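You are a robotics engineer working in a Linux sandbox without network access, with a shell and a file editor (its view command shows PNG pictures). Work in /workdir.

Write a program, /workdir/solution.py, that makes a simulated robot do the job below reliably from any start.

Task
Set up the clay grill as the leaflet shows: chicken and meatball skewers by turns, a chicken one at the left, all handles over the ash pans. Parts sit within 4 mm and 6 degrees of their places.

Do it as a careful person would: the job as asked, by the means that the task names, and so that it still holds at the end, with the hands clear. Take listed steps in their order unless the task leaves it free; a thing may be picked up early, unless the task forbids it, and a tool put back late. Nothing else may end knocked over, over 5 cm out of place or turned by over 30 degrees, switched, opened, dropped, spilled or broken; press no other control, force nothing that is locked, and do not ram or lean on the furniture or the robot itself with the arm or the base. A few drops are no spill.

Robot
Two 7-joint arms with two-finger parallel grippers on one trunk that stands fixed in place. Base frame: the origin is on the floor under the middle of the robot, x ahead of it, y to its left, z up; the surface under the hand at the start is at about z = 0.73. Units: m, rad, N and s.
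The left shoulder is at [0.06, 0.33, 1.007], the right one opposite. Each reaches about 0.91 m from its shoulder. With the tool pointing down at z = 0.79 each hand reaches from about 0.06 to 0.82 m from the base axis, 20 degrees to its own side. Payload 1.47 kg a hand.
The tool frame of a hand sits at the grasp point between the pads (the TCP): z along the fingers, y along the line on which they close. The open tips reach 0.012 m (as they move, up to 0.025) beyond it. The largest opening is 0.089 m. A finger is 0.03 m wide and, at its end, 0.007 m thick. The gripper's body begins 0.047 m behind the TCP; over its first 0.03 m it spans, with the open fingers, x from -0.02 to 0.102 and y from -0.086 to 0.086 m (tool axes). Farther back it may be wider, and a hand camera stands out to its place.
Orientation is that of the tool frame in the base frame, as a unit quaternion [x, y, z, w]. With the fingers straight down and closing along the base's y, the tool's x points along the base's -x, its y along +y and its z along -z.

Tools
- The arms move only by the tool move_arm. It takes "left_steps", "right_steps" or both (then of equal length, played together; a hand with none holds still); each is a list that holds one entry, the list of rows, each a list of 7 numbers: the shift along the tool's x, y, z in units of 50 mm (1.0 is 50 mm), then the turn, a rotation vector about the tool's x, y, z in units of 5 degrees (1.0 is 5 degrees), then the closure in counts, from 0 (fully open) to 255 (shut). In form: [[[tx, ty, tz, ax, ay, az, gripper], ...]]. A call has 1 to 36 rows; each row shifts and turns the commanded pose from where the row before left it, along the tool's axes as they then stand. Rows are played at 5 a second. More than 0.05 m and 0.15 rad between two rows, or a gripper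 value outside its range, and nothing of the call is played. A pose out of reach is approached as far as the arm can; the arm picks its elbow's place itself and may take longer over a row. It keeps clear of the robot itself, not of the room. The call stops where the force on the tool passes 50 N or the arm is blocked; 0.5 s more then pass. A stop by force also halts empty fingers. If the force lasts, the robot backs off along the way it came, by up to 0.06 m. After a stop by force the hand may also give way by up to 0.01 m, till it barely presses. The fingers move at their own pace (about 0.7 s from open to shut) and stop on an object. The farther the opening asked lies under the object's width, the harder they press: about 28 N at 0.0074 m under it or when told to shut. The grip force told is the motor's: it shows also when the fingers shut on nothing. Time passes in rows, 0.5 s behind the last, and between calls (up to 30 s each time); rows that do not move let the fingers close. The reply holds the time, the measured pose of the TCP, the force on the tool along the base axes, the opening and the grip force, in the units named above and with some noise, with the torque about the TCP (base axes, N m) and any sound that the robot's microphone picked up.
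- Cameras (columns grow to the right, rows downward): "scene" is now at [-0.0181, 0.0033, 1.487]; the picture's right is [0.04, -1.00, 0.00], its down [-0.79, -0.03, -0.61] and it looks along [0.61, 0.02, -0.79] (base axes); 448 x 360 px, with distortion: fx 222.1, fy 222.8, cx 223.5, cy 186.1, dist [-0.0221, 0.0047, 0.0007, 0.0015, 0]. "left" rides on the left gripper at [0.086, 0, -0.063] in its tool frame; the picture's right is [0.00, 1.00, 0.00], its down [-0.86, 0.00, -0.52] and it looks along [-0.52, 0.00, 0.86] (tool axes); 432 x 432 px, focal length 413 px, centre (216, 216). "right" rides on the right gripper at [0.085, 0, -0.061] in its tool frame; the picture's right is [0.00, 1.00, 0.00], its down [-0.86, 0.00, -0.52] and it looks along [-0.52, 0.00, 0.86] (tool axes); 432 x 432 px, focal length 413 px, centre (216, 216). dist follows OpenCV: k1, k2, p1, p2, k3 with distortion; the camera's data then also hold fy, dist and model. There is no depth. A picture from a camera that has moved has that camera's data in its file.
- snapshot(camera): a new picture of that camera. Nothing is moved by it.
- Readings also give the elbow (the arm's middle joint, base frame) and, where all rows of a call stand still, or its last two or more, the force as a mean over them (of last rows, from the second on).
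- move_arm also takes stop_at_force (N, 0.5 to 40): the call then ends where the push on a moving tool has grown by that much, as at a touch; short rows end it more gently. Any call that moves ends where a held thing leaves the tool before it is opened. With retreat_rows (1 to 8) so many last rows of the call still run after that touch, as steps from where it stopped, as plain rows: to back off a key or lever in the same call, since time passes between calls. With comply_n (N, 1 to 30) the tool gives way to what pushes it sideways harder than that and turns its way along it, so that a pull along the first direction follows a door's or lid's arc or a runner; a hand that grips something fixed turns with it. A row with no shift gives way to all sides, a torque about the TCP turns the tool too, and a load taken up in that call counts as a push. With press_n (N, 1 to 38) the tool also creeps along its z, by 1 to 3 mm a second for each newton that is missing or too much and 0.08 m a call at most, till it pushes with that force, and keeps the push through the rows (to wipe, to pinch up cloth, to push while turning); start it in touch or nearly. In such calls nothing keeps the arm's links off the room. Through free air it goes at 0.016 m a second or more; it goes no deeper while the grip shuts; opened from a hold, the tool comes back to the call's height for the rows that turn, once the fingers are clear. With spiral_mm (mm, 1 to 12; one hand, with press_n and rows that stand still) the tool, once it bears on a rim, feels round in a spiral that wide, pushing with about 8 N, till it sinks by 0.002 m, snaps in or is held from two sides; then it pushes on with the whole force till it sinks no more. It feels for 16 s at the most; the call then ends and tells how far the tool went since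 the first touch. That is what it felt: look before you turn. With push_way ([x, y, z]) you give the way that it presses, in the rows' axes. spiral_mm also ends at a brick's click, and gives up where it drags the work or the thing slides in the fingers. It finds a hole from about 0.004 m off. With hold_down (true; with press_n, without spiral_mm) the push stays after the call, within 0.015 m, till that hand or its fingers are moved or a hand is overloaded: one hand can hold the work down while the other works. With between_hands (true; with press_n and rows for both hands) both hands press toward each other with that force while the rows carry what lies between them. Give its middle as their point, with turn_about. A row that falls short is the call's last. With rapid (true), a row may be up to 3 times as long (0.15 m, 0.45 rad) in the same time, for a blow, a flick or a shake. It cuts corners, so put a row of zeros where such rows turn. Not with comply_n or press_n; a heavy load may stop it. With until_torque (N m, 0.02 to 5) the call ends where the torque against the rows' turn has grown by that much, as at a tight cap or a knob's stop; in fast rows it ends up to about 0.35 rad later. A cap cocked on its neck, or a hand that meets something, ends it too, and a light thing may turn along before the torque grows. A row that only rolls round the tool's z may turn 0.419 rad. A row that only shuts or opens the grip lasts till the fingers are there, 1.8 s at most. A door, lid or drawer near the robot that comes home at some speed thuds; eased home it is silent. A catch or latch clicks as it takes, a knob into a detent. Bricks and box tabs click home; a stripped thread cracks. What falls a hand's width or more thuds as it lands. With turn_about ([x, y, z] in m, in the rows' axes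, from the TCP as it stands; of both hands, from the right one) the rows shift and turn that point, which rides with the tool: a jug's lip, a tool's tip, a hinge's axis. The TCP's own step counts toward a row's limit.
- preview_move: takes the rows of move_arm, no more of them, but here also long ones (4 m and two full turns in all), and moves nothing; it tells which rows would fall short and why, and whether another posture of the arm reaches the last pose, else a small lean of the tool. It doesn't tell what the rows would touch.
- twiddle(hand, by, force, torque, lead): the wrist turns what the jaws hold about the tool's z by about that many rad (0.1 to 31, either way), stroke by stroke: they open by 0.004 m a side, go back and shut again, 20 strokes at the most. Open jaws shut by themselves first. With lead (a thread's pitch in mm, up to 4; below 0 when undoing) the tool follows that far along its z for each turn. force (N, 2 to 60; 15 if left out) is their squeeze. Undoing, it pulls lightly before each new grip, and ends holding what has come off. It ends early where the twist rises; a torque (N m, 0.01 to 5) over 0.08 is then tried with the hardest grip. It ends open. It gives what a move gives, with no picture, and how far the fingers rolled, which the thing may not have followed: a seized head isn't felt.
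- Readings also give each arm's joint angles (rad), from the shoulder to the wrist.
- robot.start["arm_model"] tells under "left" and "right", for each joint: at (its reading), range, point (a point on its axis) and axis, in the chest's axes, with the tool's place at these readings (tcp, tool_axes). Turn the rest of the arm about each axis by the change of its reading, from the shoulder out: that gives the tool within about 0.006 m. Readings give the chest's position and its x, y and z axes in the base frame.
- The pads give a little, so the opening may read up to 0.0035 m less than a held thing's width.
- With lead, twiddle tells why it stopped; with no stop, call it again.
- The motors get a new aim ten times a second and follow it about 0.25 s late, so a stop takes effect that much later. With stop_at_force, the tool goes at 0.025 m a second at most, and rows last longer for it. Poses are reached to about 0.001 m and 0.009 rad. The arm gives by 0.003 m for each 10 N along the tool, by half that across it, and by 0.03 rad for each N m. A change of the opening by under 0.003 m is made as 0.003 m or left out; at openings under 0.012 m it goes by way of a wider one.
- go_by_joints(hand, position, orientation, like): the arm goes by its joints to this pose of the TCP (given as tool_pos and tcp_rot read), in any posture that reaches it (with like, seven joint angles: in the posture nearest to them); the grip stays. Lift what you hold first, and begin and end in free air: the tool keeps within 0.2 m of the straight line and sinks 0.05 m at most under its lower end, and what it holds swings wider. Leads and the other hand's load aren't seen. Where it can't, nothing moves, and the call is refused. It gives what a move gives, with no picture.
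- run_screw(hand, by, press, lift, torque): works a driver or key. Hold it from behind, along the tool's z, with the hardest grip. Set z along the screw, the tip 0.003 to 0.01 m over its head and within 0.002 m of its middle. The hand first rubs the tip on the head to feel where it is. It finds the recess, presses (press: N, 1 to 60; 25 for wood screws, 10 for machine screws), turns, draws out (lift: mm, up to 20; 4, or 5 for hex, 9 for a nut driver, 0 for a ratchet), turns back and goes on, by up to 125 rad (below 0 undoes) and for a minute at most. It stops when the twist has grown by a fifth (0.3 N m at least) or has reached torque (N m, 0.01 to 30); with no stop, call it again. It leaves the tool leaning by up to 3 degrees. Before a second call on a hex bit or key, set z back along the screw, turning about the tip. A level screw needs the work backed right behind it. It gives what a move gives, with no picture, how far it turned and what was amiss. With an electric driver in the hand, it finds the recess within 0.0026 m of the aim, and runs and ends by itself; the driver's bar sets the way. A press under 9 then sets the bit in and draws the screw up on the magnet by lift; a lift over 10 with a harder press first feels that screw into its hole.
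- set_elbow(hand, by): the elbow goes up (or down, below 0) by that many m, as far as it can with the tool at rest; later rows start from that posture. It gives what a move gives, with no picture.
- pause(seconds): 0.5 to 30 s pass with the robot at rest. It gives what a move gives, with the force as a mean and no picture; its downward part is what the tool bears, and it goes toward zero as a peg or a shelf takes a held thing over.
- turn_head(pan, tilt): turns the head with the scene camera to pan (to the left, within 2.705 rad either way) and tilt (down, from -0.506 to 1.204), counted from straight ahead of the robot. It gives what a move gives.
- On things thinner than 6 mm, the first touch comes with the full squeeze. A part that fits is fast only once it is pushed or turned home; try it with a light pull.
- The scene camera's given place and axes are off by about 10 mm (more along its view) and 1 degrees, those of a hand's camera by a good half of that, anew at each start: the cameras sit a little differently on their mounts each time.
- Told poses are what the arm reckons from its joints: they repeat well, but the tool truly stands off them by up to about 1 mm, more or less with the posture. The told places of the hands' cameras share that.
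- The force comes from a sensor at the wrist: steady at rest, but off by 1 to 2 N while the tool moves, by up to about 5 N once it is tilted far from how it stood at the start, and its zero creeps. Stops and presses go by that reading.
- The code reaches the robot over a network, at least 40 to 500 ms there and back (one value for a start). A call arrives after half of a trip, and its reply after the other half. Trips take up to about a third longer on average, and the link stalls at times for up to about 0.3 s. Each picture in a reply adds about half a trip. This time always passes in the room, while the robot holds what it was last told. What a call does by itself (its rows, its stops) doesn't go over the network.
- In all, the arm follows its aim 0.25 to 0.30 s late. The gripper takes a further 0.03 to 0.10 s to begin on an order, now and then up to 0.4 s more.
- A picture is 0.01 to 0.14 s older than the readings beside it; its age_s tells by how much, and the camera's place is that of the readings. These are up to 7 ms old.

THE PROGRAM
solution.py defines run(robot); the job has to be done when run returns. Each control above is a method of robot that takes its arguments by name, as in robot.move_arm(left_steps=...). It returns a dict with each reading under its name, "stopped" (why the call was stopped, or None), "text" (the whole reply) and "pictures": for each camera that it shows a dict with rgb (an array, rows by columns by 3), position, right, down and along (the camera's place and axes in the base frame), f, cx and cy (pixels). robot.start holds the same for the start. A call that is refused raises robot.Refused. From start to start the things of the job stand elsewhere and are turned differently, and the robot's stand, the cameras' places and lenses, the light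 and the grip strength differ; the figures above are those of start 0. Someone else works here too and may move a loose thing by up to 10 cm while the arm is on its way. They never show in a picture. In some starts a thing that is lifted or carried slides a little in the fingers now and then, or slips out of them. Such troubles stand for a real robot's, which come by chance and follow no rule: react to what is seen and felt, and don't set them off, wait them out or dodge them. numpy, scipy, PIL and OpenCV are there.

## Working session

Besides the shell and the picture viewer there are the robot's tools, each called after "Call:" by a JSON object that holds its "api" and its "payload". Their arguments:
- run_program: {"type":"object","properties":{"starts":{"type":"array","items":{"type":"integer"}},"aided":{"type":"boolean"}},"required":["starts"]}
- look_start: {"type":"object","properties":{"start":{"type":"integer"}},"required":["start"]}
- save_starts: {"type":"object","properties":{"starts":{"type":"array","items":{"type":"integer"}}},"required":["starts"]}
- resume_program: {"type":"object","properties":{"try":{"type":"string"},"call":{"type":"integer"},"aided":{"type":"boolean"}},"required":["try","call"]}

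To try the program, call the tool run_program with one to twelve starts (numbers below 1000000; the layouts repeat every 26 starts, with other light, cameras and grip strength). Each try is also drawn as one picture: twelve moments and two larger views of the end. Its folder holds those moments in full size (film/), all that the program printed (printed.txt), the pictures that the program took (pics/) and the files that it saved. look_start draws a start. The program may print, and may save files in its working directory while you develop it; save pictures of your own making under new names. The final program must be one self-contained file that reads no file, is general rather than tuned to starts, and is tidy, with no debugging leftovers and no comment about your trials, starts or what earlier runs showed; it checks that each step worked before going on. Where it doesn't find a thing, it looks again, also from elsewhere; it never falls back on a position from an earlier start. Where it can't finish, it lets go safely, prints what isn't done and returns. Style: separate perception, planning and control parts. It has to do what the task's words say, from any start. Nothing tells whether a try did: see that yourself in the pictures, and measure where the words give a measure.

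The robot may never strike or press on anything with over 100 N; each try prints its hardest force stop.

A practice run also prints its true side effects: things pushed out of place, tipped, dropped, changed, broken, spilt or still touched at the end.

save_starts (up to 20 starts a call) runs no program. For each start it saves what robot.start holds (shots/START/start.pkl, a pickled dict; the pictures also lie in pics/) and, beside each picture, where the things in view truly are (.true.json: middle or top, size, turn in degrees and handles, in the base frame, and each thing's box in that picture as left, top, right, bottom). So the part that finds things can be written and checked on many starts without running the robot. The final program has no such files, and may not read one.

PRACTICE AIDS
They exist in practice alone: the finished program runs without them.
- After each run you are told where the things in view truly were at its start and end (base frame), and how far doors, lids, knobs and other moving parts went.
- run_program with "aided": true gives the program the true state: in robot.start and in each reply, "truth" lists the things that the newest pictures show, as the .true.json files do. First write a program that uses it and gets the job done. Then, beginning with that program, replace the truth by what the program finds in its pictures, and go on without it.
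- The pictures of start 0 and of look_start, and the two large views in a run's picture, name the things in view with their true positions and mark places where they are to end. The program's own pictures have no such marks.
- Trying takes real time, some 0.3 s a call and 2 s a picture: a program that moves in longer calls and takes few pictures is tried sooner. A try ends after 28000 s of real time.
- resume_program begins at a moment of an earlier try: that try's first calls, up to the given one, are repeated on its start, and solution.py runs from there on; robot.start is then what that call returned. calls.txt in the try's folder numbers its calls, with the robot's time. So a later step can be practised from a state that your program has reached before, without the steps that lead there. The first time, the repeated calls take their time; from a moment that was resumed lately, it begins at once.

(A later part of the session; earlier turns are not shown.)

View /tmp/m.png

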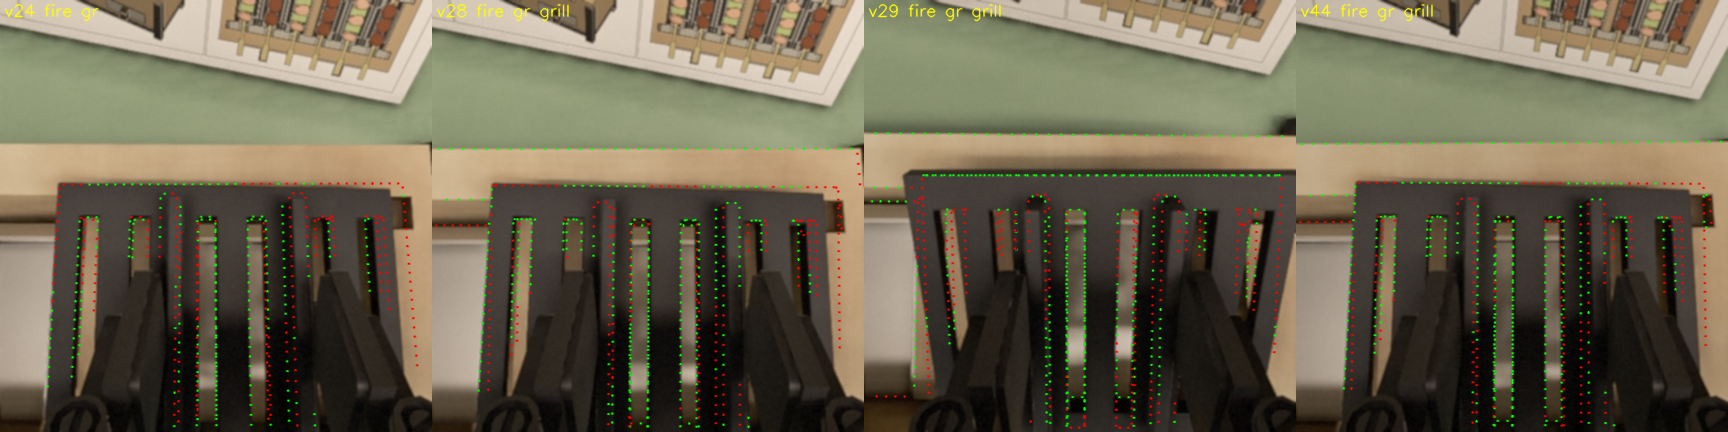

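```bash
cd /workdir; wc -l src/*.py
```

```text
  151 src/a_geometry.py
  179 src/b_shapes.py
  350 src/c_perception.py
  401 src/d_planning.py
  144 src/e_control.py
  221 src/f_scout.py
  251 src/g_job.py
 1697 total
```

```bash
cd /workdir; cat src/a_geometry.py src/b_shapes.py
```

```text
"""Sets up a clay grill with two arms, in the order of its leaflet.

Parts of this file: geometry, shapes, perception, planning, control, looking round and the job.
Lengths are in mm, angles in degrees and poses are 4 x 4 matrices; only the class Arm and the
class Camera deal with the robot's own units.
"""
from dataclasses import dataclass, replace
from functools import cached_property, lru_cache
from itertools import chain, combinations, islice, product

import cv2
import numpy as np
from scipy.optimize import least_squares
from scipy.spatial import ConvexHull
from scipy.spatial.transform import Rotation

# ------------------------------------------------------------------------------------------------
# Geometry
# ------------------------------------------------------------------------------------------------

inv = np.linalg.inv
norm = np.linalg.norm
UP = np.array([0.0, 0.0, 1.0])


def pose_of(step):
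    """The pose (or poses) that a shift and a rotation vector, six numbers in all, lead to."""
    step = np.asarray(step, float)
    pose = np.tile(np.eye(4), step.shape[:-1] + (1, 1))
    pose[..., :3, :3] = Rotation.from_rotvec(step[..., 3:], degrees=True).as_matrix()
    pose[..., :3, 3] = step[..., :3]
    return pose


def step_of(pose):
    """The reverse of pose_of."""
    return np.r_[pose[:3, 3], Rotation.from_matrix(pose[:3, :3]).as_rotvec(degrees=True)]


def shift(x=0.0, y=0.0, z=0.0):
    return pose_of([x, y, z, 0, 0, 0])


def turn(x=0.0, y=0.0, z=0.0):
    return pose_of([0, 0, 0, x, y, z])


def carry(pose, points):
    return points @ pose[:3, :3].T + pose[:3, 3]


def yaw_of(pose):
    return np.degrees(np.arctan2(pose[1, 0], pose[0, 0]))


def upright(pose):
    return pose[2, 2] > 0.7


def between(start, end, share):
    """The pose at that share of the straight way from start to end."""
    return start @ pose_of(step_of(inv(start) @ end) * share)


def box(xs, ys, zs):
    """The corners of a box; a single number stands for the range from minus to plus that."""
    spans = [(-span, span) if np.isscalar(span) else span for span in (xs, ys, zs)]
    return np.array(list(product(*spans)), float)


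def mirrored(*bodies):
    """The bodies and their mirror images across the plane y = 0."""
    return [body * [1, side, 1] for body in bodies for side in (1, -1)]


def hull_planes(corners):
    planes = ConvexHull(corners).equations
    return planes[np.unique(planes.round(4) + 0.0, axis=0, return_index=True)[1]]


def hull_edges(corners, spacing):
    """Points along the edges of a convex body, and the edges' directions there."""
    planes = hull_planes(corners)
    on_plane = np.abs(corners @ planes[:, :3].T + planes[:, 3]) < 1e-3
    points, directions = [], []
    for i, j in combinations(range(len(corners)), 2):
        if (on_plane[i] & on_plane[j]).sum() >= 2:
            edge = corners[j] - corners[i]
            count = int(np.ceil(norm(edge) / spacing))
            points += [corners[i] + edge * (k + 0.5) / count for k in range(count)]
            directions += [edge / norm(edge)] * count
    return np.array(points), np.array(directions)


class Solid:
    """A union of convex bodies, each given by its corners."""

    def __init__(self, bodies, spacing=4.0):
        self.bodies, self.spacing = bodies, spacing
        planes = [hull_planes(body) for body in bodies]
        most = max(map(len, planes))
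        self.planes = np.array([np.resize(p, (most, 4)) for p in planes])
        self.corners = np.vstack(bodies)
        self.low, self.high = self.corners.min(0), self.corners.max(0)

    @cached_property
    def edges(self):
        return [np.vstack(rows) for rows in zip(*(hull_edges(body, self.spacing) for body in self.bodies))]

    @cached_property
    def frame_points(self):
        return np.vstack([self.corners, self.edges[0]])

    @cached_property
    def inner_points(self):
        return np.vstack([share * body + (1 - share) * body.mean(0) for body in self.bodies for share in (0, 0.4, 0.8)])

    def _heights(self, points):
        return self.planes[..., :3] @ points.T + self.planes[..., 3:]

    def distance(self, points):
        """How far each point is at least from the solid; below zero inside it."""
        return self._heights(points).max(1).min(0)

    def gap_to(self, points, limit):
        """The least distance of the points from the solid, up to that limit."""
        near = ((points > self.low - limit) & (points < self.high + limit)).all(1)
        return min(limit, self.distance(points[near]).min()) if near.any() else limit

    def hides(self, points, eye, swell):
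        """Which points the solid, swollen by that much, hides from the eye."""
        start = self._heights(points) - swell
        rate = self._heights(eye[None]) - swell - start
        crossing = -start / np.where(np.abs(rate) < 1e-9, 1e-9, rate)
        enters = np.where(rate < 0, crossing, 0).max(1).clip(0)
        leaves = np.where(rate >= 0, crossing, 1).min(1).clip(None, 1)
        return (enters < leaves).any(0)

    def creases(self):
        """The edge points and directions that are not buried in the union or flush with it."""
        points, directions = self.edges
        first = np.cross(directions, [0.31, 0.53, 0.79])
        first /= norm(first, axis=1, keepdims=True)
        second = np.cross(directions, first)
        angles = np.linspace(0, 2 * np.pi, 24, endpoint=False)
        filled = np.mean([self.distance(points + 0.2 * (np.cos(a) * first + np.sin(a) * second)) < 0
                          for a in angles], axis=0)
        real = (np.abs(filled - 0.5) > 0.06) & (filled < 0.9)
        return points[real], directions[real]


# ------------------------------------------------------------------------------------------------
# Shapes. Each has its origin on the table as it lies, x away from the robot and z up.
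# ------------------------------------------------------------------------------------------------

TABLE_Z, BOARD_Z = 730.0, 738.0
HALF_TURN = (np.eye(4), turn(z=180))


class Shape:
    """What a kind of thing looks like.

    bodies have sharp edges, lumps have none. marks are (colour, weight, xs, ys): rectangles of
    its top view, at the given height, that do or do not show that colour. alike holds the turns
    that leave it as it was, and rests the poses in which it can lie under the same marks: upright
    or after one of the tumbles. A facing thing has its front toward the robot.
    """

    def __init__(self, name, bodies, marks, height, spacing, lumps=(), alike=HALF_TURN[:1], tumbles=(), facing=False):
        self.name, self.marks, self.height, self.alike = name, marks, height, alike
        self.yaw_span = 120 if facing else 360 / len(alike)
        self.solid = Solid([*bodies, *lumps], spacing)
        self.points, self.directions = Solid(bodies, spacing).creases()
        self.middle = (self.solid.low + self.solid.high) / 2
        self.radius = norm(self.solid.high - self.middle)
        turned = [tumble @ shift(z=-self.middle[2]) for tumble in (np.eye(4), *tumbles)]
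        self.rests = [shift(z=-carry(pose, self.solid.corners)[:, 2].min()) @ pose for pose in turned]


def patch(colour, xs, ys, margin=9):
    """Marks for a rectangle of one colour with something else all round it."""
    (x0, y0, _), (x1, y1, _) = box(xs, ys, 0)[[0, -1]]
    around = [((x0 - margin, x0 - 1), ys), ((x1 + 1, x1 + margin), ys),
              (xs, (y0 - margin, y0 - 1)), (xs, (y1 + 1, y1 + margin))]
    return [(colour, 1, xs, ys)] + [(colour, -0.25, *side) for side in around]


def grill_shape():
    bodies = [box(75, 150, (25, 36)), box((53, 75), 150, (36, 115)), box((-75, -53), 150, (56, 115)),
              box((-75, 53), 26, (36, 56)), box(53, 26, (56, 60)), box(53, 6, (60, 74)),
              box((-75.3, -75), 44.5, (75, 100))]
    bodies += mirrored(box((-75, 53), (108, 150), (36, 56)), box(53, (108, 150), (56, 60)),
                       box(53, (128, 150), (60, 105)), box(39.1, (128, 141), (105, 115)),
                       box(53, (141, 150), (105, 115)), box((-76, -75), (131.4, 151), (0, 102)))
    rim = [((-75, -53), 150), ((53, 75), 150), (53, (-150, -128)), (53, (128, 150))]
    marks = [("wood", 0.25, *side) for side in rim] + [("wood", -0.5, 50, 125)]
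    marks += [("wood", -0.25, xs, 150) for xs in ((-90, -78), (78, 90))]
    return Shape("grill", bodies, marks, 115, 5.0, lumps=[box(75, 150, (0, 25))], facing=True)


def pan_shape():
    walls = (3, 18.7)
    nose = np.vstack([box([118.5], 39.7, (0, 18.7)), box([126], 36.7, (2.5, 16))])
    bodies = [box((0, 118.5), 39.7, (0, 3)), box((0, 3.2), 37, walls), box((115.5, 118.5), 37, walls),
              *mirrored(box((0, 118.5), (37, 39.7), walls)), nose,
              box((-2.5, 0), 45, (0, 24.5)), box((-25, -2.5), 7.8, (4.6, 21.2))]
    marks = patch("steel", (-3, 126), 40) + [("knob", 0.3, (-25, -5), 7), ("knob", -0.3, (128, 148), 7)]
    return Shape("ash pan", bodies, marks, 14, 3.0, tumbles=[shift(123) @ turn(z=180)])


def grate_shape():
    bars = [(11.7, 28.5), (34.7, 45.7), (51.9, 59.5)]
    bodies = [box((-51.5, -40), 59.5, (0, 6)), box((40, 51.5), 59.5, (0, 6)), box(40, 5.5, (0, 6))]
    bodies += mirrored(*(box(40, ys, (0, 6)) for ys in bars), box(45, (17.5, 22.5), (6, 20)))
    return Shape("fire grate", bodies, patch("black", 51.5, 59.5), 6, 3.0, alike=HALF_TURN)


def coal_shape():
    ring = [(16.5 * np.cos(a), 14.3 + 16.5 * np.sin(a)) for a in np.radians(range(0, 360, 60))]
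    prism = np.array([(x, y, z) for x in (-25.7, 25.7) for y, z in ring])
    return Shape("charcoal stick", [prism], patch("black", 26, 17), 18, 2.0, alike=HALF_TURN, tumbles=[turn(y=90)])


NOTCHES = (110, 66, 22, -22, -66, -110)


def rail_shape():
    feet = [140, *(y + side * 3.55 for y in NOTCHES for side in (1, -1)), -140]
    tops = [135.3, *(y + side * 7.85 for y in NOTCHES for side in (1, -1)), -135.3]
    teeth = [np.vstack([box(6, feet[i:i + 2], [14]), box(6, tops[i:i + 2], [22])]) for i in range(0, 14, 2)]
    marks = [("steel", 1, 5, 138)] + [("steel", -0.5, xs, 138) for xs in ((-18, -10), (10, 18))]
    marks += [("steel", -0.15, 6, ys) for ys in ((-155, -143), (143, 155))]
    return Shape("skewer rail", [box(6, 140, (0, 14)), *teeth], marks, 18, 3.0, alike=HALF_TURN,
                 tumbles=[turn(y=90), turn(y=-90)])


SKEWER_AXIS = 8.6


def skewer_shape(name, marks):
    heights = (SKEWER_AXIS - 2, SKEWER_AXIS + 2)
    bodies = [box((-99.6, -70), 4.9, heights), box((-70, 70), 2.05, heights)]
    return Shape(name, bodies, marks, 20, 1.5, lumps=[box(37, 12, (0, 20))], tumbles=[turn(z=180)])


def leaflet_shape():
    wedge = np.array([(x, y, z) for y in (-210, 210) for x, z in ((0, 0), (185, 0), (148, 257))], float)
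    marks = [("steel", 1, (2, 30), 205), ("steel", -0.6, (-20, -4), 205)]
    marks += [("steel", -0.2, (2, 30), ys) for ys in ((-240, -220), (220, 240))]
    return Shape("leaflet", [wedge], marks, 10, 6.0, facing=True)


def carton_shape():
    marks = [("tan", 1, (3, 50), (-180, 0)), ("tan", -0.5, (-25, -4), (-180, 0)), ("tan", -0.5, (3, 50), (8, 30))]
    return Shape("carton", [box((0, 120), (-220, 0), (0, 142))], marks, 0, 6.0, facing=True)


GRILL, PAN, GRATE, COAL, RAIL = grill_shape(), pan_shape(), grate_shape(), coal_shape(), rail_shape()
LEAFLET, CARTON = leaflet_shape(), carton_shape()
BOARD = Shape("board", [box(85, 81.5, (0, 8))], patch("tan", 85, 81), 8, 5.0, alike=HALF_TURN)
MEATBALLS = skewer_shape("meatball skewer", patch("meat", 34, 10))
CHICKEN = skewer_shape("chicken skewer", [("leek", 0.5, (9, 19), 10), ("leek", 0.5, (-19, -9), 10),
                                          ("leek", -0.2, 4, 8), ("leek", -0.2, (25, 35), 8),
                                          ("leek", -0.2, (-35, -25), 8), ("wood", -0.3, 36, 9),
                                          ("leek", -0.3, 30, (15, 24)), ("leek", -0.3, 30, (-24, -15))])
SKEWERS = (CHICKEN, MEATBALLS)

FULL_OPENING = 88.8


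def fingertip(opening):
    """How far the fingertips reach beyond the grasp point; the fingers swing on links."""
    return np.sqrt(55 ** 2 - (opening / 2 - 9) ** 2) - 29.9


def finger_bodies(opening):
    half, tip = opening / 2, fingertip(opening)
    pivot = box(14, (half, half + 17), (tip - 52, tip - 42))
    knuckle = box(7, (half + 28, half + 47 + (FULL_OPENING - opening) / 18), (tip - 82, tip - 71))
    return mirrored(box(15.5, (half, half + 7), (tip - 42, tip)), box(9, (half, half + 14), (tip - 42, tip - 9)),
                    np.vstack([pivot, knuckle]))


@lru_cache(maxsize=None)
def hand_solid(opening):
    """The hand with its camera and flange, in the tool frame and a little larger than it is."""
    def ring(xs, y, z, corner):
        return np.vstack([box(xs, y - corner, [z]), box((xs[0] + corner, xs[1] - corner), y, [z])])

    palm = np.vstack([ring((-22, 31), 46, -45, 6), ring((-25, 33), 55.5, -56, 7), ring((-39, 39), 55, -150, 14)])
    lens = carry(shift(86, 0, -63) @ turn(y=-31), box(16, 16, (-28, 5)))
    stalk = np.vstack([box((80, 100), 6, [-88]), box((30, 44), 6, [-135])])
    flange = np.vstack([ring((-46, 46), 46, z, 22) for z in (-150, -290)])
    return Solid([*finger_bodies(opening), palm, box((-58.5, -30), 22, (-121, -80.5)), lens, stalk, flange])


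@dataclass(eq=False)
class Thing:
    """Something on the table; seat is set once a part is in its place."""
    shape: Shape
    pose: np.ndarray
    seat: object = None

    @property
    def middle(self):
        return carry(self.pose, self.shape.middle)

    @property
    def corners(self):
        return carry(self.pose, self.shape.solid.corners)

    @property
    def top(self):
        return self.corners[:, 2].max()

    @property
    def bottom(self):
        return self.corners[:, 2].min()

    @property
    def yaw(self):
        """Taken from the y axis, which stays level when the thing tumbles."""
        return yaw_of(self.pose @ turn(z=90)) - 90

    @property
    def flat(self):
        """Whether it stands upright on the table or on a board."""
        return self.pose[2, 2] > np.cos(np.radians(4)) and self.pose[2, 3] < BOARD_Z + 4
```

```bash
cd /workdir; cat src/d_planning.py
```

```text
# ------------------------------------------------------------------------------------------------
# Planning
# ------------------------------------------------------------------------------------------------

POINT_DOWN = turn(x=180)
WRIST_REACH, WRIST_BACK, WRIST_ASIDE, WRIST_RADIUS = 643.0, 247.0, 76.0, 55.0
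RELEASE_PLAY = 7.0
SEAT_SHIFT, SEAT_TURN = 3.0, 4.0
PAD_POINTS = np.array(list(product(np.linspace(-15.5, 15.5, 32), [0], -np.arange(40))))


@dataclass
class Seat:
    """A part's place, and the poses through which it gets there.

    The first two poses of way are in free air, the last is the place. push is the force that ends
    the way. The arm aims beyond the place by overshoot, and may end short of it by slack.
    """
    name: str
    shape: Shape
    way: list
    push: float
    overshoot: float = 0.7
    slack: float = 2.8

    @property
    def pose(self):
        return self.way[-1]

    @property
    def way_out(self):
        return (self.way[0] - self.pose)[:3, 3]

    def moved(self, before, after=np.eye(4)):
        return replace(self, way=[before @ pose @ after for pose in self.way])

    def nearest(self, pose):
        """Of the poses in which a part fills this seat, the nearest to that one."""
        return min((self.pose @ same for same in self.shape.alike), key=lambda place: norm(place - pose))

    def holds(self, part):
        middle = shift(*self.shape.middle)
        off = step_of(inv(self.nearest(part.pose) @ middle) @ part.pose @ middle)
        return norm(off[:3]) < SEAT_SHIFT and norm(off[3:]) < SEAT_TURN


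def leaflet_steps():
    """The seats in the grill's frame, in the leaflet's order."""
    def seat(name, shape, place, push, *offsets):
        way = [shift(*place) @ pose_of(np.r_[offset, np.zeros(6 - len(offset))]) for offset in (*offsets, ())]
        return Seat(name, shape, way, push)

    def pan(name, side):
        slide = seat(name, PAN, (-75, 67 * side, 36.4), 8, (-148, 0, 0), (-132, 0, 0), (-6, 0, 0))
        return replace(slide, overshoot=2.0)

    def grate(name, side):
        """The front edge goes in first; the walls then guide the grate past the rim and the divider."""
        return seat(name, GRATE, (0, 67 * side, 60), 10, (0, 0, 74), (2.5, -5 * side, 68, 0, -8),
                    (2.5, -5 * side, 57, 0, -8), (-1, -5 * side, 55, 0, -8), (-1, -5 * side, 42, 0, -8),
                    (0, 0.7 * side, 24), (0, 0.7 * side, 9), (0, 0, 4))

    def rail(name, side):
        """The left end slides along the wall into its pocket, then the right end follows."""
        return seat(name, RAIL, (46 * side, 0, 105), 10, (0, 0, 28), (-3 * side, -17, 21, -2.6),
                    (-3 * side, -17, 9.5, -2.6), (0.8 * side, -17, 9.5, -2.6), (0.8 * side, 0.5, 9.5, -2.6),
                    (0.6 * side, 0.5, 3.5))

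    steps = [pan("left ash pan", 1), pan("right ash pan", -1)]
    steps += [grate("right fire grate", -1), grate("left fire grate", 1)]
    lanes = [side * (67 + y) for side in (1, -1) for y in (0, 40.3, -40.3)]
    steps += [seat(f"charcoal stick {i + 1}", COAL, (0, y, 66.8), 5, (0, 0, 62), (0, 0, 22), (0, 0, 5))
              for i, y in enumerate(lanes)]
    steps += [rail("rear rail", 1), rail("front rail", -1)]
    for first, shape in enumerate(SKEWERS):
        steps += [seat(f"{shape.name} in notch {i + 1}", shape, (0, NOTCHES[i], 121 - SKEWER_AXIS), 3,
                       (0, 0, 30), (0, 0, 15), (0, 0, 5)) for i in range(first, 6, 2)]
    return steps


def perches():
    """Seats on the front rim, in the grill's frame, for a rail that has fallen on its side.

    The hand lies level to stand it there, holds it by the end that juts out, and draws off forward.
    """
    way = ((-70, 0, 10), (0, 0, 10), (0, 0, 5), (0, 0, 0))
    return [Seat("rim", RAIL, [shift(-64, y, 115) @ shift(*offset) for offset in way], 3) for y in (128, -128)]


def table_seat(shape, pose):
    return Seat("free spot", shape, [shift(z=height) @ pose for height in (34, 20, 8, 0)], 4, slack=14)


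@dataclass
class Grasp:
    """The tool's pose in a part's frame as it comes and once it holds, and the room between the fingers."""
    approach: np.ndarray
    hold: np.ndarray
    width: float
    span: float
    cost: float


def pinch(cost, width, yaw, tilt, floor, face, along=0.0, front=None, roll=0.0, skew=0.0):
    """A grasp whose fingers reach down to the height floor.

    The patch of the pads between the two heights of face is centred at along, unless front tells
    where their front edge stands. With roll or skew the hand comes turned about the patch, and the
    part lines up with the fingers as they shut.
    """
    lean = turn(y=-tilt) @ POINT_DOWN
    pad = carry(lean, PAD_POINTS + UP * fingertip(width))
    height = floor - pad[:, 2].min()
    patch_x = pad[(pad[:, 2] + height > face[0]) & (pad[:, 2] + height < face[1]), 0].mean()
    ahead = along - patch_x if front is None else front - pad[:, 0].max()
    hold = turn(z=yaw) @ shift(ahead, 0, height) @ lean
    pivot = turn(z=yaw) @ shift(ahead + patch_x, 0, np.mean(face))
    span = width / np.cos(np.radians(skew)) + 32 * np.tan(np.radians(abs(skew)))
    cost += abs(roll) / 6 + abs(skew) / 6
    return Grasp(pivot @ turn(z=skew) @ turn(x=roll) @ inv(pivot) @ hold, hold, width, span, cost)


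def all_grasps():
    pan = [pinch(tilt / 20 + (floor - 2.5) / 2, 16, 0, tilt, floor, (5, 21), front=-4.8)
           for tilt in (10, 15, 20, 25, 30, 40) for floor in (2.5, 7, 11)]
    grate = [pinch(abs(tilt - 10) / 20 + abs(along) / 10, 45, 0, tilt, 8.5 + abs(roll) / 2.5, (6, 20), along, roll=roll)
             for tilt in (-15, 0, 10, 18, 25, 32, 40, 48) for along in (0, 10, -10, -20) for roll in (0, 7, -7)]
    coal = [pinch(abs(tilt) / 20 + floor / 10, 51.5, 90, tilt, floor, (0, 28))
            for tilt in (0, 10, -10, 20, -20) for floor in (10, 13, 16)]
    coal += [pinch(1 + abs(tilt) / 20 + abs(along) / 8, 51.5, 90, tilt, 4, (0, 28), along)
             for tilt in (20, -20, 30, -30, 45, -45, 58, -58) for along in (0, -6 * np.sign(tilt))]
    coal += [pinch(abs(tilt) / 30 + (abs(along) + floor) / 10, 33, 0, tilt, floor, (13, 16), along, None, roll, skew)
             for tilt in (-12, 0, 6, 12, 20, 30, 40, 50) for along in (0, 8, -8, 16, -16)
             for roll, floor in ((0, 3), (0, 11), (6, 10), (-6, 10), (12, 8.5), (-12, 8.5))
             for skew in (0, 15, -15, 28, -28) if not skew or (abs(along) < 10 and tilt < 25)]
    rail = [pinch(abs(tilt) / 10 + abs(along) / 12, 12, 90, tilt, 12.5, (0, 22), along, roll=roll)
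            for tilt in (0, 8, -8, 16, -16) for along in (0, 44, -44) for roll in (0, 8, -8, 16, -16)]
    fallen = [pinch(abs(tilt) / 10, 22, yaw, tilt, 2.5 + abs(roll) / 3, (0, 12), along, roll=roll)
              for yaw in (90, -90) for tilt in (0, 14, -14) for along in (44, -44) for roll in (0, 8, -8)]
    back = inv(RAIL.rests[1])
    rail += [replace(grasp, approach=back @ grasp.approach, hold=back @ grasp.hold) for grasp in fallen]
    skewer = [pinch(tilt / 20, 10, 0, tilt, 3 + abs(roll) / 6, (6.6, 10.6), -89, -79 if tilt < 15 else None, roll)
              for tilt in (0, 10, 22, 34, 45) for roll in (0, 7, -7, 14, -14)]
    families = {PAN: pan, GRATE: grate, COAL: coal, RAIL: rail, CHICKEN: skewer, MEATBALLS: skewer}
    return {shape: sorted(grasps, key=lambda grasp: grasp.cost) for shape, grasps in families.items()}


GRASPS = all_grasps()


def stance_of(tool):
    """A tool pose as position, lean about x and y, and yaw. The arm can move straight in these."""
    axis = np.cross(-UP, tool[:3, 2])
    lean = axis / max(norm(axis), 1e-9) * np.degrees(np.arccos(np.clip(-tool[2, 2], -1, 1)))
    return np.r_[tool[:3, 3], lean[:2], yaw_of(turn(*-lean) @ tool)]


def tool_at(stance):
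    return pose_of([*stance[:5], 0]) @ turn(z=stance[5]) @ POINT_DOWN


def clearance(solid, pose, things, limit, floor=-2.0):
    """How far the solid at that pose stays from the things, up to the limit; -1 if it is under the floor."""
    points = carry(pose, solid.frame_points)
    low, high = points.min(0) - limit, points.max(0) + limit
    gap = limit if points[:, 2].min() > TABLE_Z + floor else -1.0
    for thing in things:
        other = thing.shape.solid
        corners = thing.corners
        if gap > 0 and (corners.min(0) < high).all() and (corners.max(0) > low).all():
            gap = min(other.gap_to(carry(inv(thing.pose), points), gap), solid.gap_to(carry(inv(pose), corners), gap))
    return gap


@dataclass
class Pickup:
    """A way to take hold of a thing: the tool's pose in its frame before and after the fingers shut."""
    approach: np.ndarray
    hold: np.ndarray
    width: float
    opening: float
    cost: float


@dataclass
class Transfer:
    pickup: Pickup
    goal: Seat
    cost: float


class Planner:
    """Finds poses and ways that one arm can reach and that keep clear of the things.

    misses holds the tool poses at which a grasp has failed; other grasps are then preferred.
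    """

    def __init__(self, shoulder, things):
        self.shoulder, self.things, self.misses = shoulder, things, []

    def wrist(self, tool):
        axis = tool[:3, 2]
        flange = tool[:3, 3] - WRIST_BACK * axis
        aside = (self.shoulder - flange) - (self.shoulder - flange) @ axis * axis
        return flange + WRIST_ASIDE * aside / max(norm(aside), 1.0)

    def overreach(self, tool):
        return norm(self.wrist(tool) - self.shoulder) - WRIST_REACH

    def bearing(self, point):
        return np.degrees(np.arctan2(*(point - self.shoulder)[1::-1]))

    def twist(self, tool):
        return abs(stance_of(tool)[5] - self.bearing(tool[:3, 3]))

    def room(self, tool, opening, limit, leave_out=None):
        """The clearance of the hand and the wrist at that pose; -1 if it is out of reach."""
        if self.overreach(tool) > 0 or self.twist(tool) > 140:
            return -1.0
        things = [thing for thing in self.things if thing is not leave_out]
        wrist = self.wrist(tool)
        forearm = np.linspace(wrist, wrist + 0.25 * (self.shoulder - wrist), 5)
        gaps = [thing.shape.solid.gap_to(carry(inv(thing.pose), forearm), WRIST_RADIUS + limit) for thing in things]
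        gap = min([wrist[2] - TABLE_Z, *gaps]) - WRIST_RADIUS
        return min(gap, clearance(hand_solid(round(opening)), tool, things, limit, floor=1.4))

    def _strain(self, tool, gap):
        return (self.twist(tool) / 100) ** 2 + soft(self.overreach(tool), -25, 0) + 3 * soft(gap, 7, 0) ** 2

    def _passage(self, tool, offset, opening, thing):
        """The least clearance on the straight way from the tool's pose to that offset."""
        gap = 7.0
        for share in (0, 0.3, 0.6, 1):
            if gap > 0:
                gap = min(gap, self.room(shift(*offset * share) @ tool, opening, gap, thing))
        return gap

    def pickups(self, thing):
        """The best ways to take hold of the thing where it lies, for each width of grasp."""
        found = []
        for grasp, same in product(GRASPS[thing.shape], thing.shape.alike):
            tool = thing.pose @ same @ grasp.approach
            better = sum(pickup.width == grasp.width and pickup.cost < grasp.cost + 1.5 for pickup in found)
            if better >= 16 or tool[2, 2] > -0.45:
                continue
            for play, cost in ((16, 0.0), (8, 0.7), (5, 2.5)):
                gap = self._passage(tool, UP * 45, grasp.span + play, thing)
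                if gap > 1.5:
                    cost += grasp.cost + self._strain(tool, gap)
                    cost += 3 * sum(way_length(tool, miss, 8, 9) < 1 for miss in self.misses)
                    found.append(Pickup(same @ grasp.approach, same @ grasp.hold, grasp.width, grasp.span + play, cost))
                if gap > 4 or self.overreach(tool) > 0:
                    break
        return sorted(found, key=lambda pickup: pickup.cost)

    def transfer(self, thing, seat, pickups=None):
        """The best way to take the thing to the seat in one grasp, or None."""
        best = None
        for pickup in self.pickups(thing) if pickups is None else pickups:
            if best and pickup.cost > best.cost:
                break
            for same in thing.shape.alike:
                tool = seat.pose @ same @ pickup.hold
                gap = self._passage(tool, seat.way_out, pickup.width + RELEASE_PLAY, thing)
                cost = pickup.cost + self._strain(tool, gap)
                if gap > 1.0 and (best is None or cost < best.cost):
                    best = Transfer(pickup, seat.moved(np.eye(4), same), cost)
        return best

    def free_spots(self, thing, yaw, toward):
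        """Poses on the table with room round the thing, the nearest to it and to that point first."""
        others = [other for other in self.things if other is not thing]
        spots = [np.array([x, y, TABLE_Z]) for x in range(390, 730, 30) for y in range(-510, 540, 30)]
        for spot in sorted(spots, key=lambda spot: norm(spot - thing.middle) + norm(spot - toward) / 2):
            pose = shift(*spot) @ turn(z=yaw) @ shift(*-thing.shape.middle[:2])
            if clearance(thing.shape.solid, pose, others, 45) >= 45:
                yield pose

    def free_spot(self, thing, load_pose, width):
        """A seat on the table for the thing that the hand holds."""
        for pose, rest in product(self.free_spots(thing, thing.yaw, self.shoulder), thing.shape.rests):
            if self.room(pose @ rest @ inv(load_pose), width + RELEASE_PLAY, 7, thing) > 1:
                return table_seat(thing.shape, pose @ rest)
        return None

    def staging(self, thing, seat, finishers, stops=()):
        """A way to put the thing where one of the finishers can take it on: at a stop, or else on the table."""
        pickups = self.pickups(thing)
        others = [other for other in self.things if other is not thing]
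        spots = islice(self.free_spots(thing, yaw_of(seat.pose), seat.pose[:3, 3]), 40 if pickups else 0)
        far_first = sorted(stops, key=lambda stop: -norm(stop.pose[:3, 3] - self.shoulder))
        for stop in chain(far_first, (table_seat(thing.shape, pose) for pose in spots)):
            plan = self.transfer(thing, stop, pickups[:8])
            staged = Thing(thing.shape, stop.pose)
            if plan and any(Planner(other.shoulder, others).transfer(staged, seat) for other in finishers):
                return plan
        return None

    def shove(self, thing):
        """The first and last pose of shut fingers that push the thing to where it can be taken, or None."""
        ways = [turn(z=thing.yaw + heading)[:3, 0] for heading in (0, 90, 180, 270)]
        pushes = [(self._way_to_open(thing, way), way) for way in ways]
        for distance, forward in sorted(pushes, key=lambda push: push[0]):
            for tool in self._behind(thing, forward) if distance < np.inf else ():
                poses = [shift(*forward * gone) @ tool for gone in np.linspace(0, distance + 4, 5)]
                if all(self._passage(pose, UP * 45, 0, thing) > 1.5 for pose in poses):
                    return tool, poses[-1]
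        return None

    def _way_to_open(self, thing, forward):
        """How far the thing has to slide that way before it can be taken."""
        others = [other for other in self.things if other is not thing]
        blocks = [(other, clearance(thing.shape.solid, thing.pose, [other], 2.5) - 0.5)
                  for other in others if other.top > thing.bottom + 1]
        for gone in range(20, 180, 20):
            pose = shift(*forward * gone) @ thing.pose
            if any(clearance(thing.shape.solid, pose, [other], 2) < gap for other, gap in blocks):
                break
            if gone % 40 == 0 and Planner(self.shoulder, others).pickups(Thing(thing.shape, pose)):
                return gone
        return np.inf

    def _behind(self, thing, forward):
        """Poses of the shut hand with its fingertips just behind the thing, the most central and upright first."""
        aside, height = np.cross(UP, forward), thing.top - thing.bottom
        reach, half_width = (((thing.middle - thing.corners) @ way).max() for way in (forward, aside))
        leans = sorted(product((0, 8, -8, 17, -17, 30, -30), repeat=2), key=norm) + [(0, -42), (42, 0), (-42, 0)]
        shares = (0, 0.2, -0.2, 0.5, -0.5, 0.8, -0.8)
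        for share, floor, lean, yaw in product(shares, (3, 0.65 * height), leans, (0, 90, -90)):
            tool = tool_at([0, 0, 0, *lean, thing.yaw + yaw])
            hand = carry(tool, hand_solid(0).frame_points)
            tip = carry(tool, UP * fingertip(0))
            front = ((hand[hand[:, 2] < hand[:, 2].min() + height - floor] - tip) @ forward).max()
            place = thing.middle - tip - forward * (reach + 4 + front) + aside * share * half_width
            tool = shift(*place[:2], thing.bottom + floor - hand[:, 2].min()) @ tool
            if self.room(tool, 0, 1) > 0:
                yield tool

    def viewpoint(self, camera, point, distances, stances):
        """A pose from which the camera sees the point; stances are (lean x, lean y, yaw) to try."""
        mount = camera.mount @ camera.error
        leaflets = [inv(thing.pose) for thing in self.things if thing.shape is LEAFLET]
        for stance, distance in product(stances, distances):
            tool = tool_at([0, 0, 0, *stance])
            tool = shift(*point - carry(tool @ mount, UP * distance)) @ tool
            lens = (tool @ mount)[:3, 3]
            hidden = any(LEAFLET.solid.hides(carry(back, point[None]), carry(back, lens), 0)[0] for back in leaflets)
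            if not hidden and self.room(tool, FULL_OPENING, 12) >= 12:
                return tool
        return None

    def leaning(self, point, lean, yaw):
        """The stance with that yaw whose fingers lean away from the shoulder."""
        bearing = np.radians(self.bearing(point))
        return lean * np.sin(bearing), -lean * np.cos(bearing), yaw

    def in_reach(self, tool, spare=0.0):
        """The pose, drawn toward the shoulder as far as is needed to reach it."""
        for _ in range(3):
            inward = (self.shoulder - self.wrist(tool)) * [1, 1, 0]
            tool = shift(*inward / norm(inward) * max(0, self.overreach(tool) + spare)) @ tool
        return tool

    def line(self, start, end, shares):
        first, last = stance_of(start), stance_of(end)
        return [self.in_reach(tool_at(first + (last - first) * share)) for share in shares]

    def route(self, start, goal, opening, load=None, load_pose=None):
        """Corner poses from start to goal. load is a held thing, at load_pose in the tool frame."""
        others = [thing for thing in self.things if thing is not load]

        def gap(tool):
            hand = self.room(self.in_reach(tool, 0.3), opening, 15, load)
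            return min(hand, clearance(load.shape.solid, tool @ load_pose, others, 15)) if load and hand > 0 else hand

        wanted = [np.clip(gap(end) - 1.5, 0.2, 12) for end in (start, goal)]
        best, best_margin = None, -np.inf
        for back, height in product((0, 70), (0, 90, 130, 170, 210, 260, 320)):
            corners = [start, *(self.in_reach(shift(-back, 0, max(0, TABLE_Z + height - end[2, 3])) @ end)
                                for end in (start, goal)), goal]
            margin = np.inf
            for first, last in zip(corners, corners[1:]):
                count = int(way_length(first, last, 14, 5)) + 1
                for tool in self.line(first, last, (np.arange(count) + 0.5) / count):
                    aside = [norm((tool - end)[:2, 3]) + way_length(tool, end, np.inf, 0.5) for end in (start, goal)]
                    margin = min(margin, gap(tool) - min(12, *(w + 0.3 * a for w, a in zip(wanted, aside))))
                    if margin < min(0, best_margin):
                        break
            if margin > best_margin:
                best, best_margin = corners[1:], margin
            if margin >= 0:
                break
        return best


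def way_length(start, end, unit_shift, unit_turn):
    """The way between two tool poses in steps of that shift or that turn, whichever takes more."""
    change = stance_of(end) - stance_of(start)
    return max(norm(change[:3]) / unit_shift, norm(change[3:]) / unit_turn)
```

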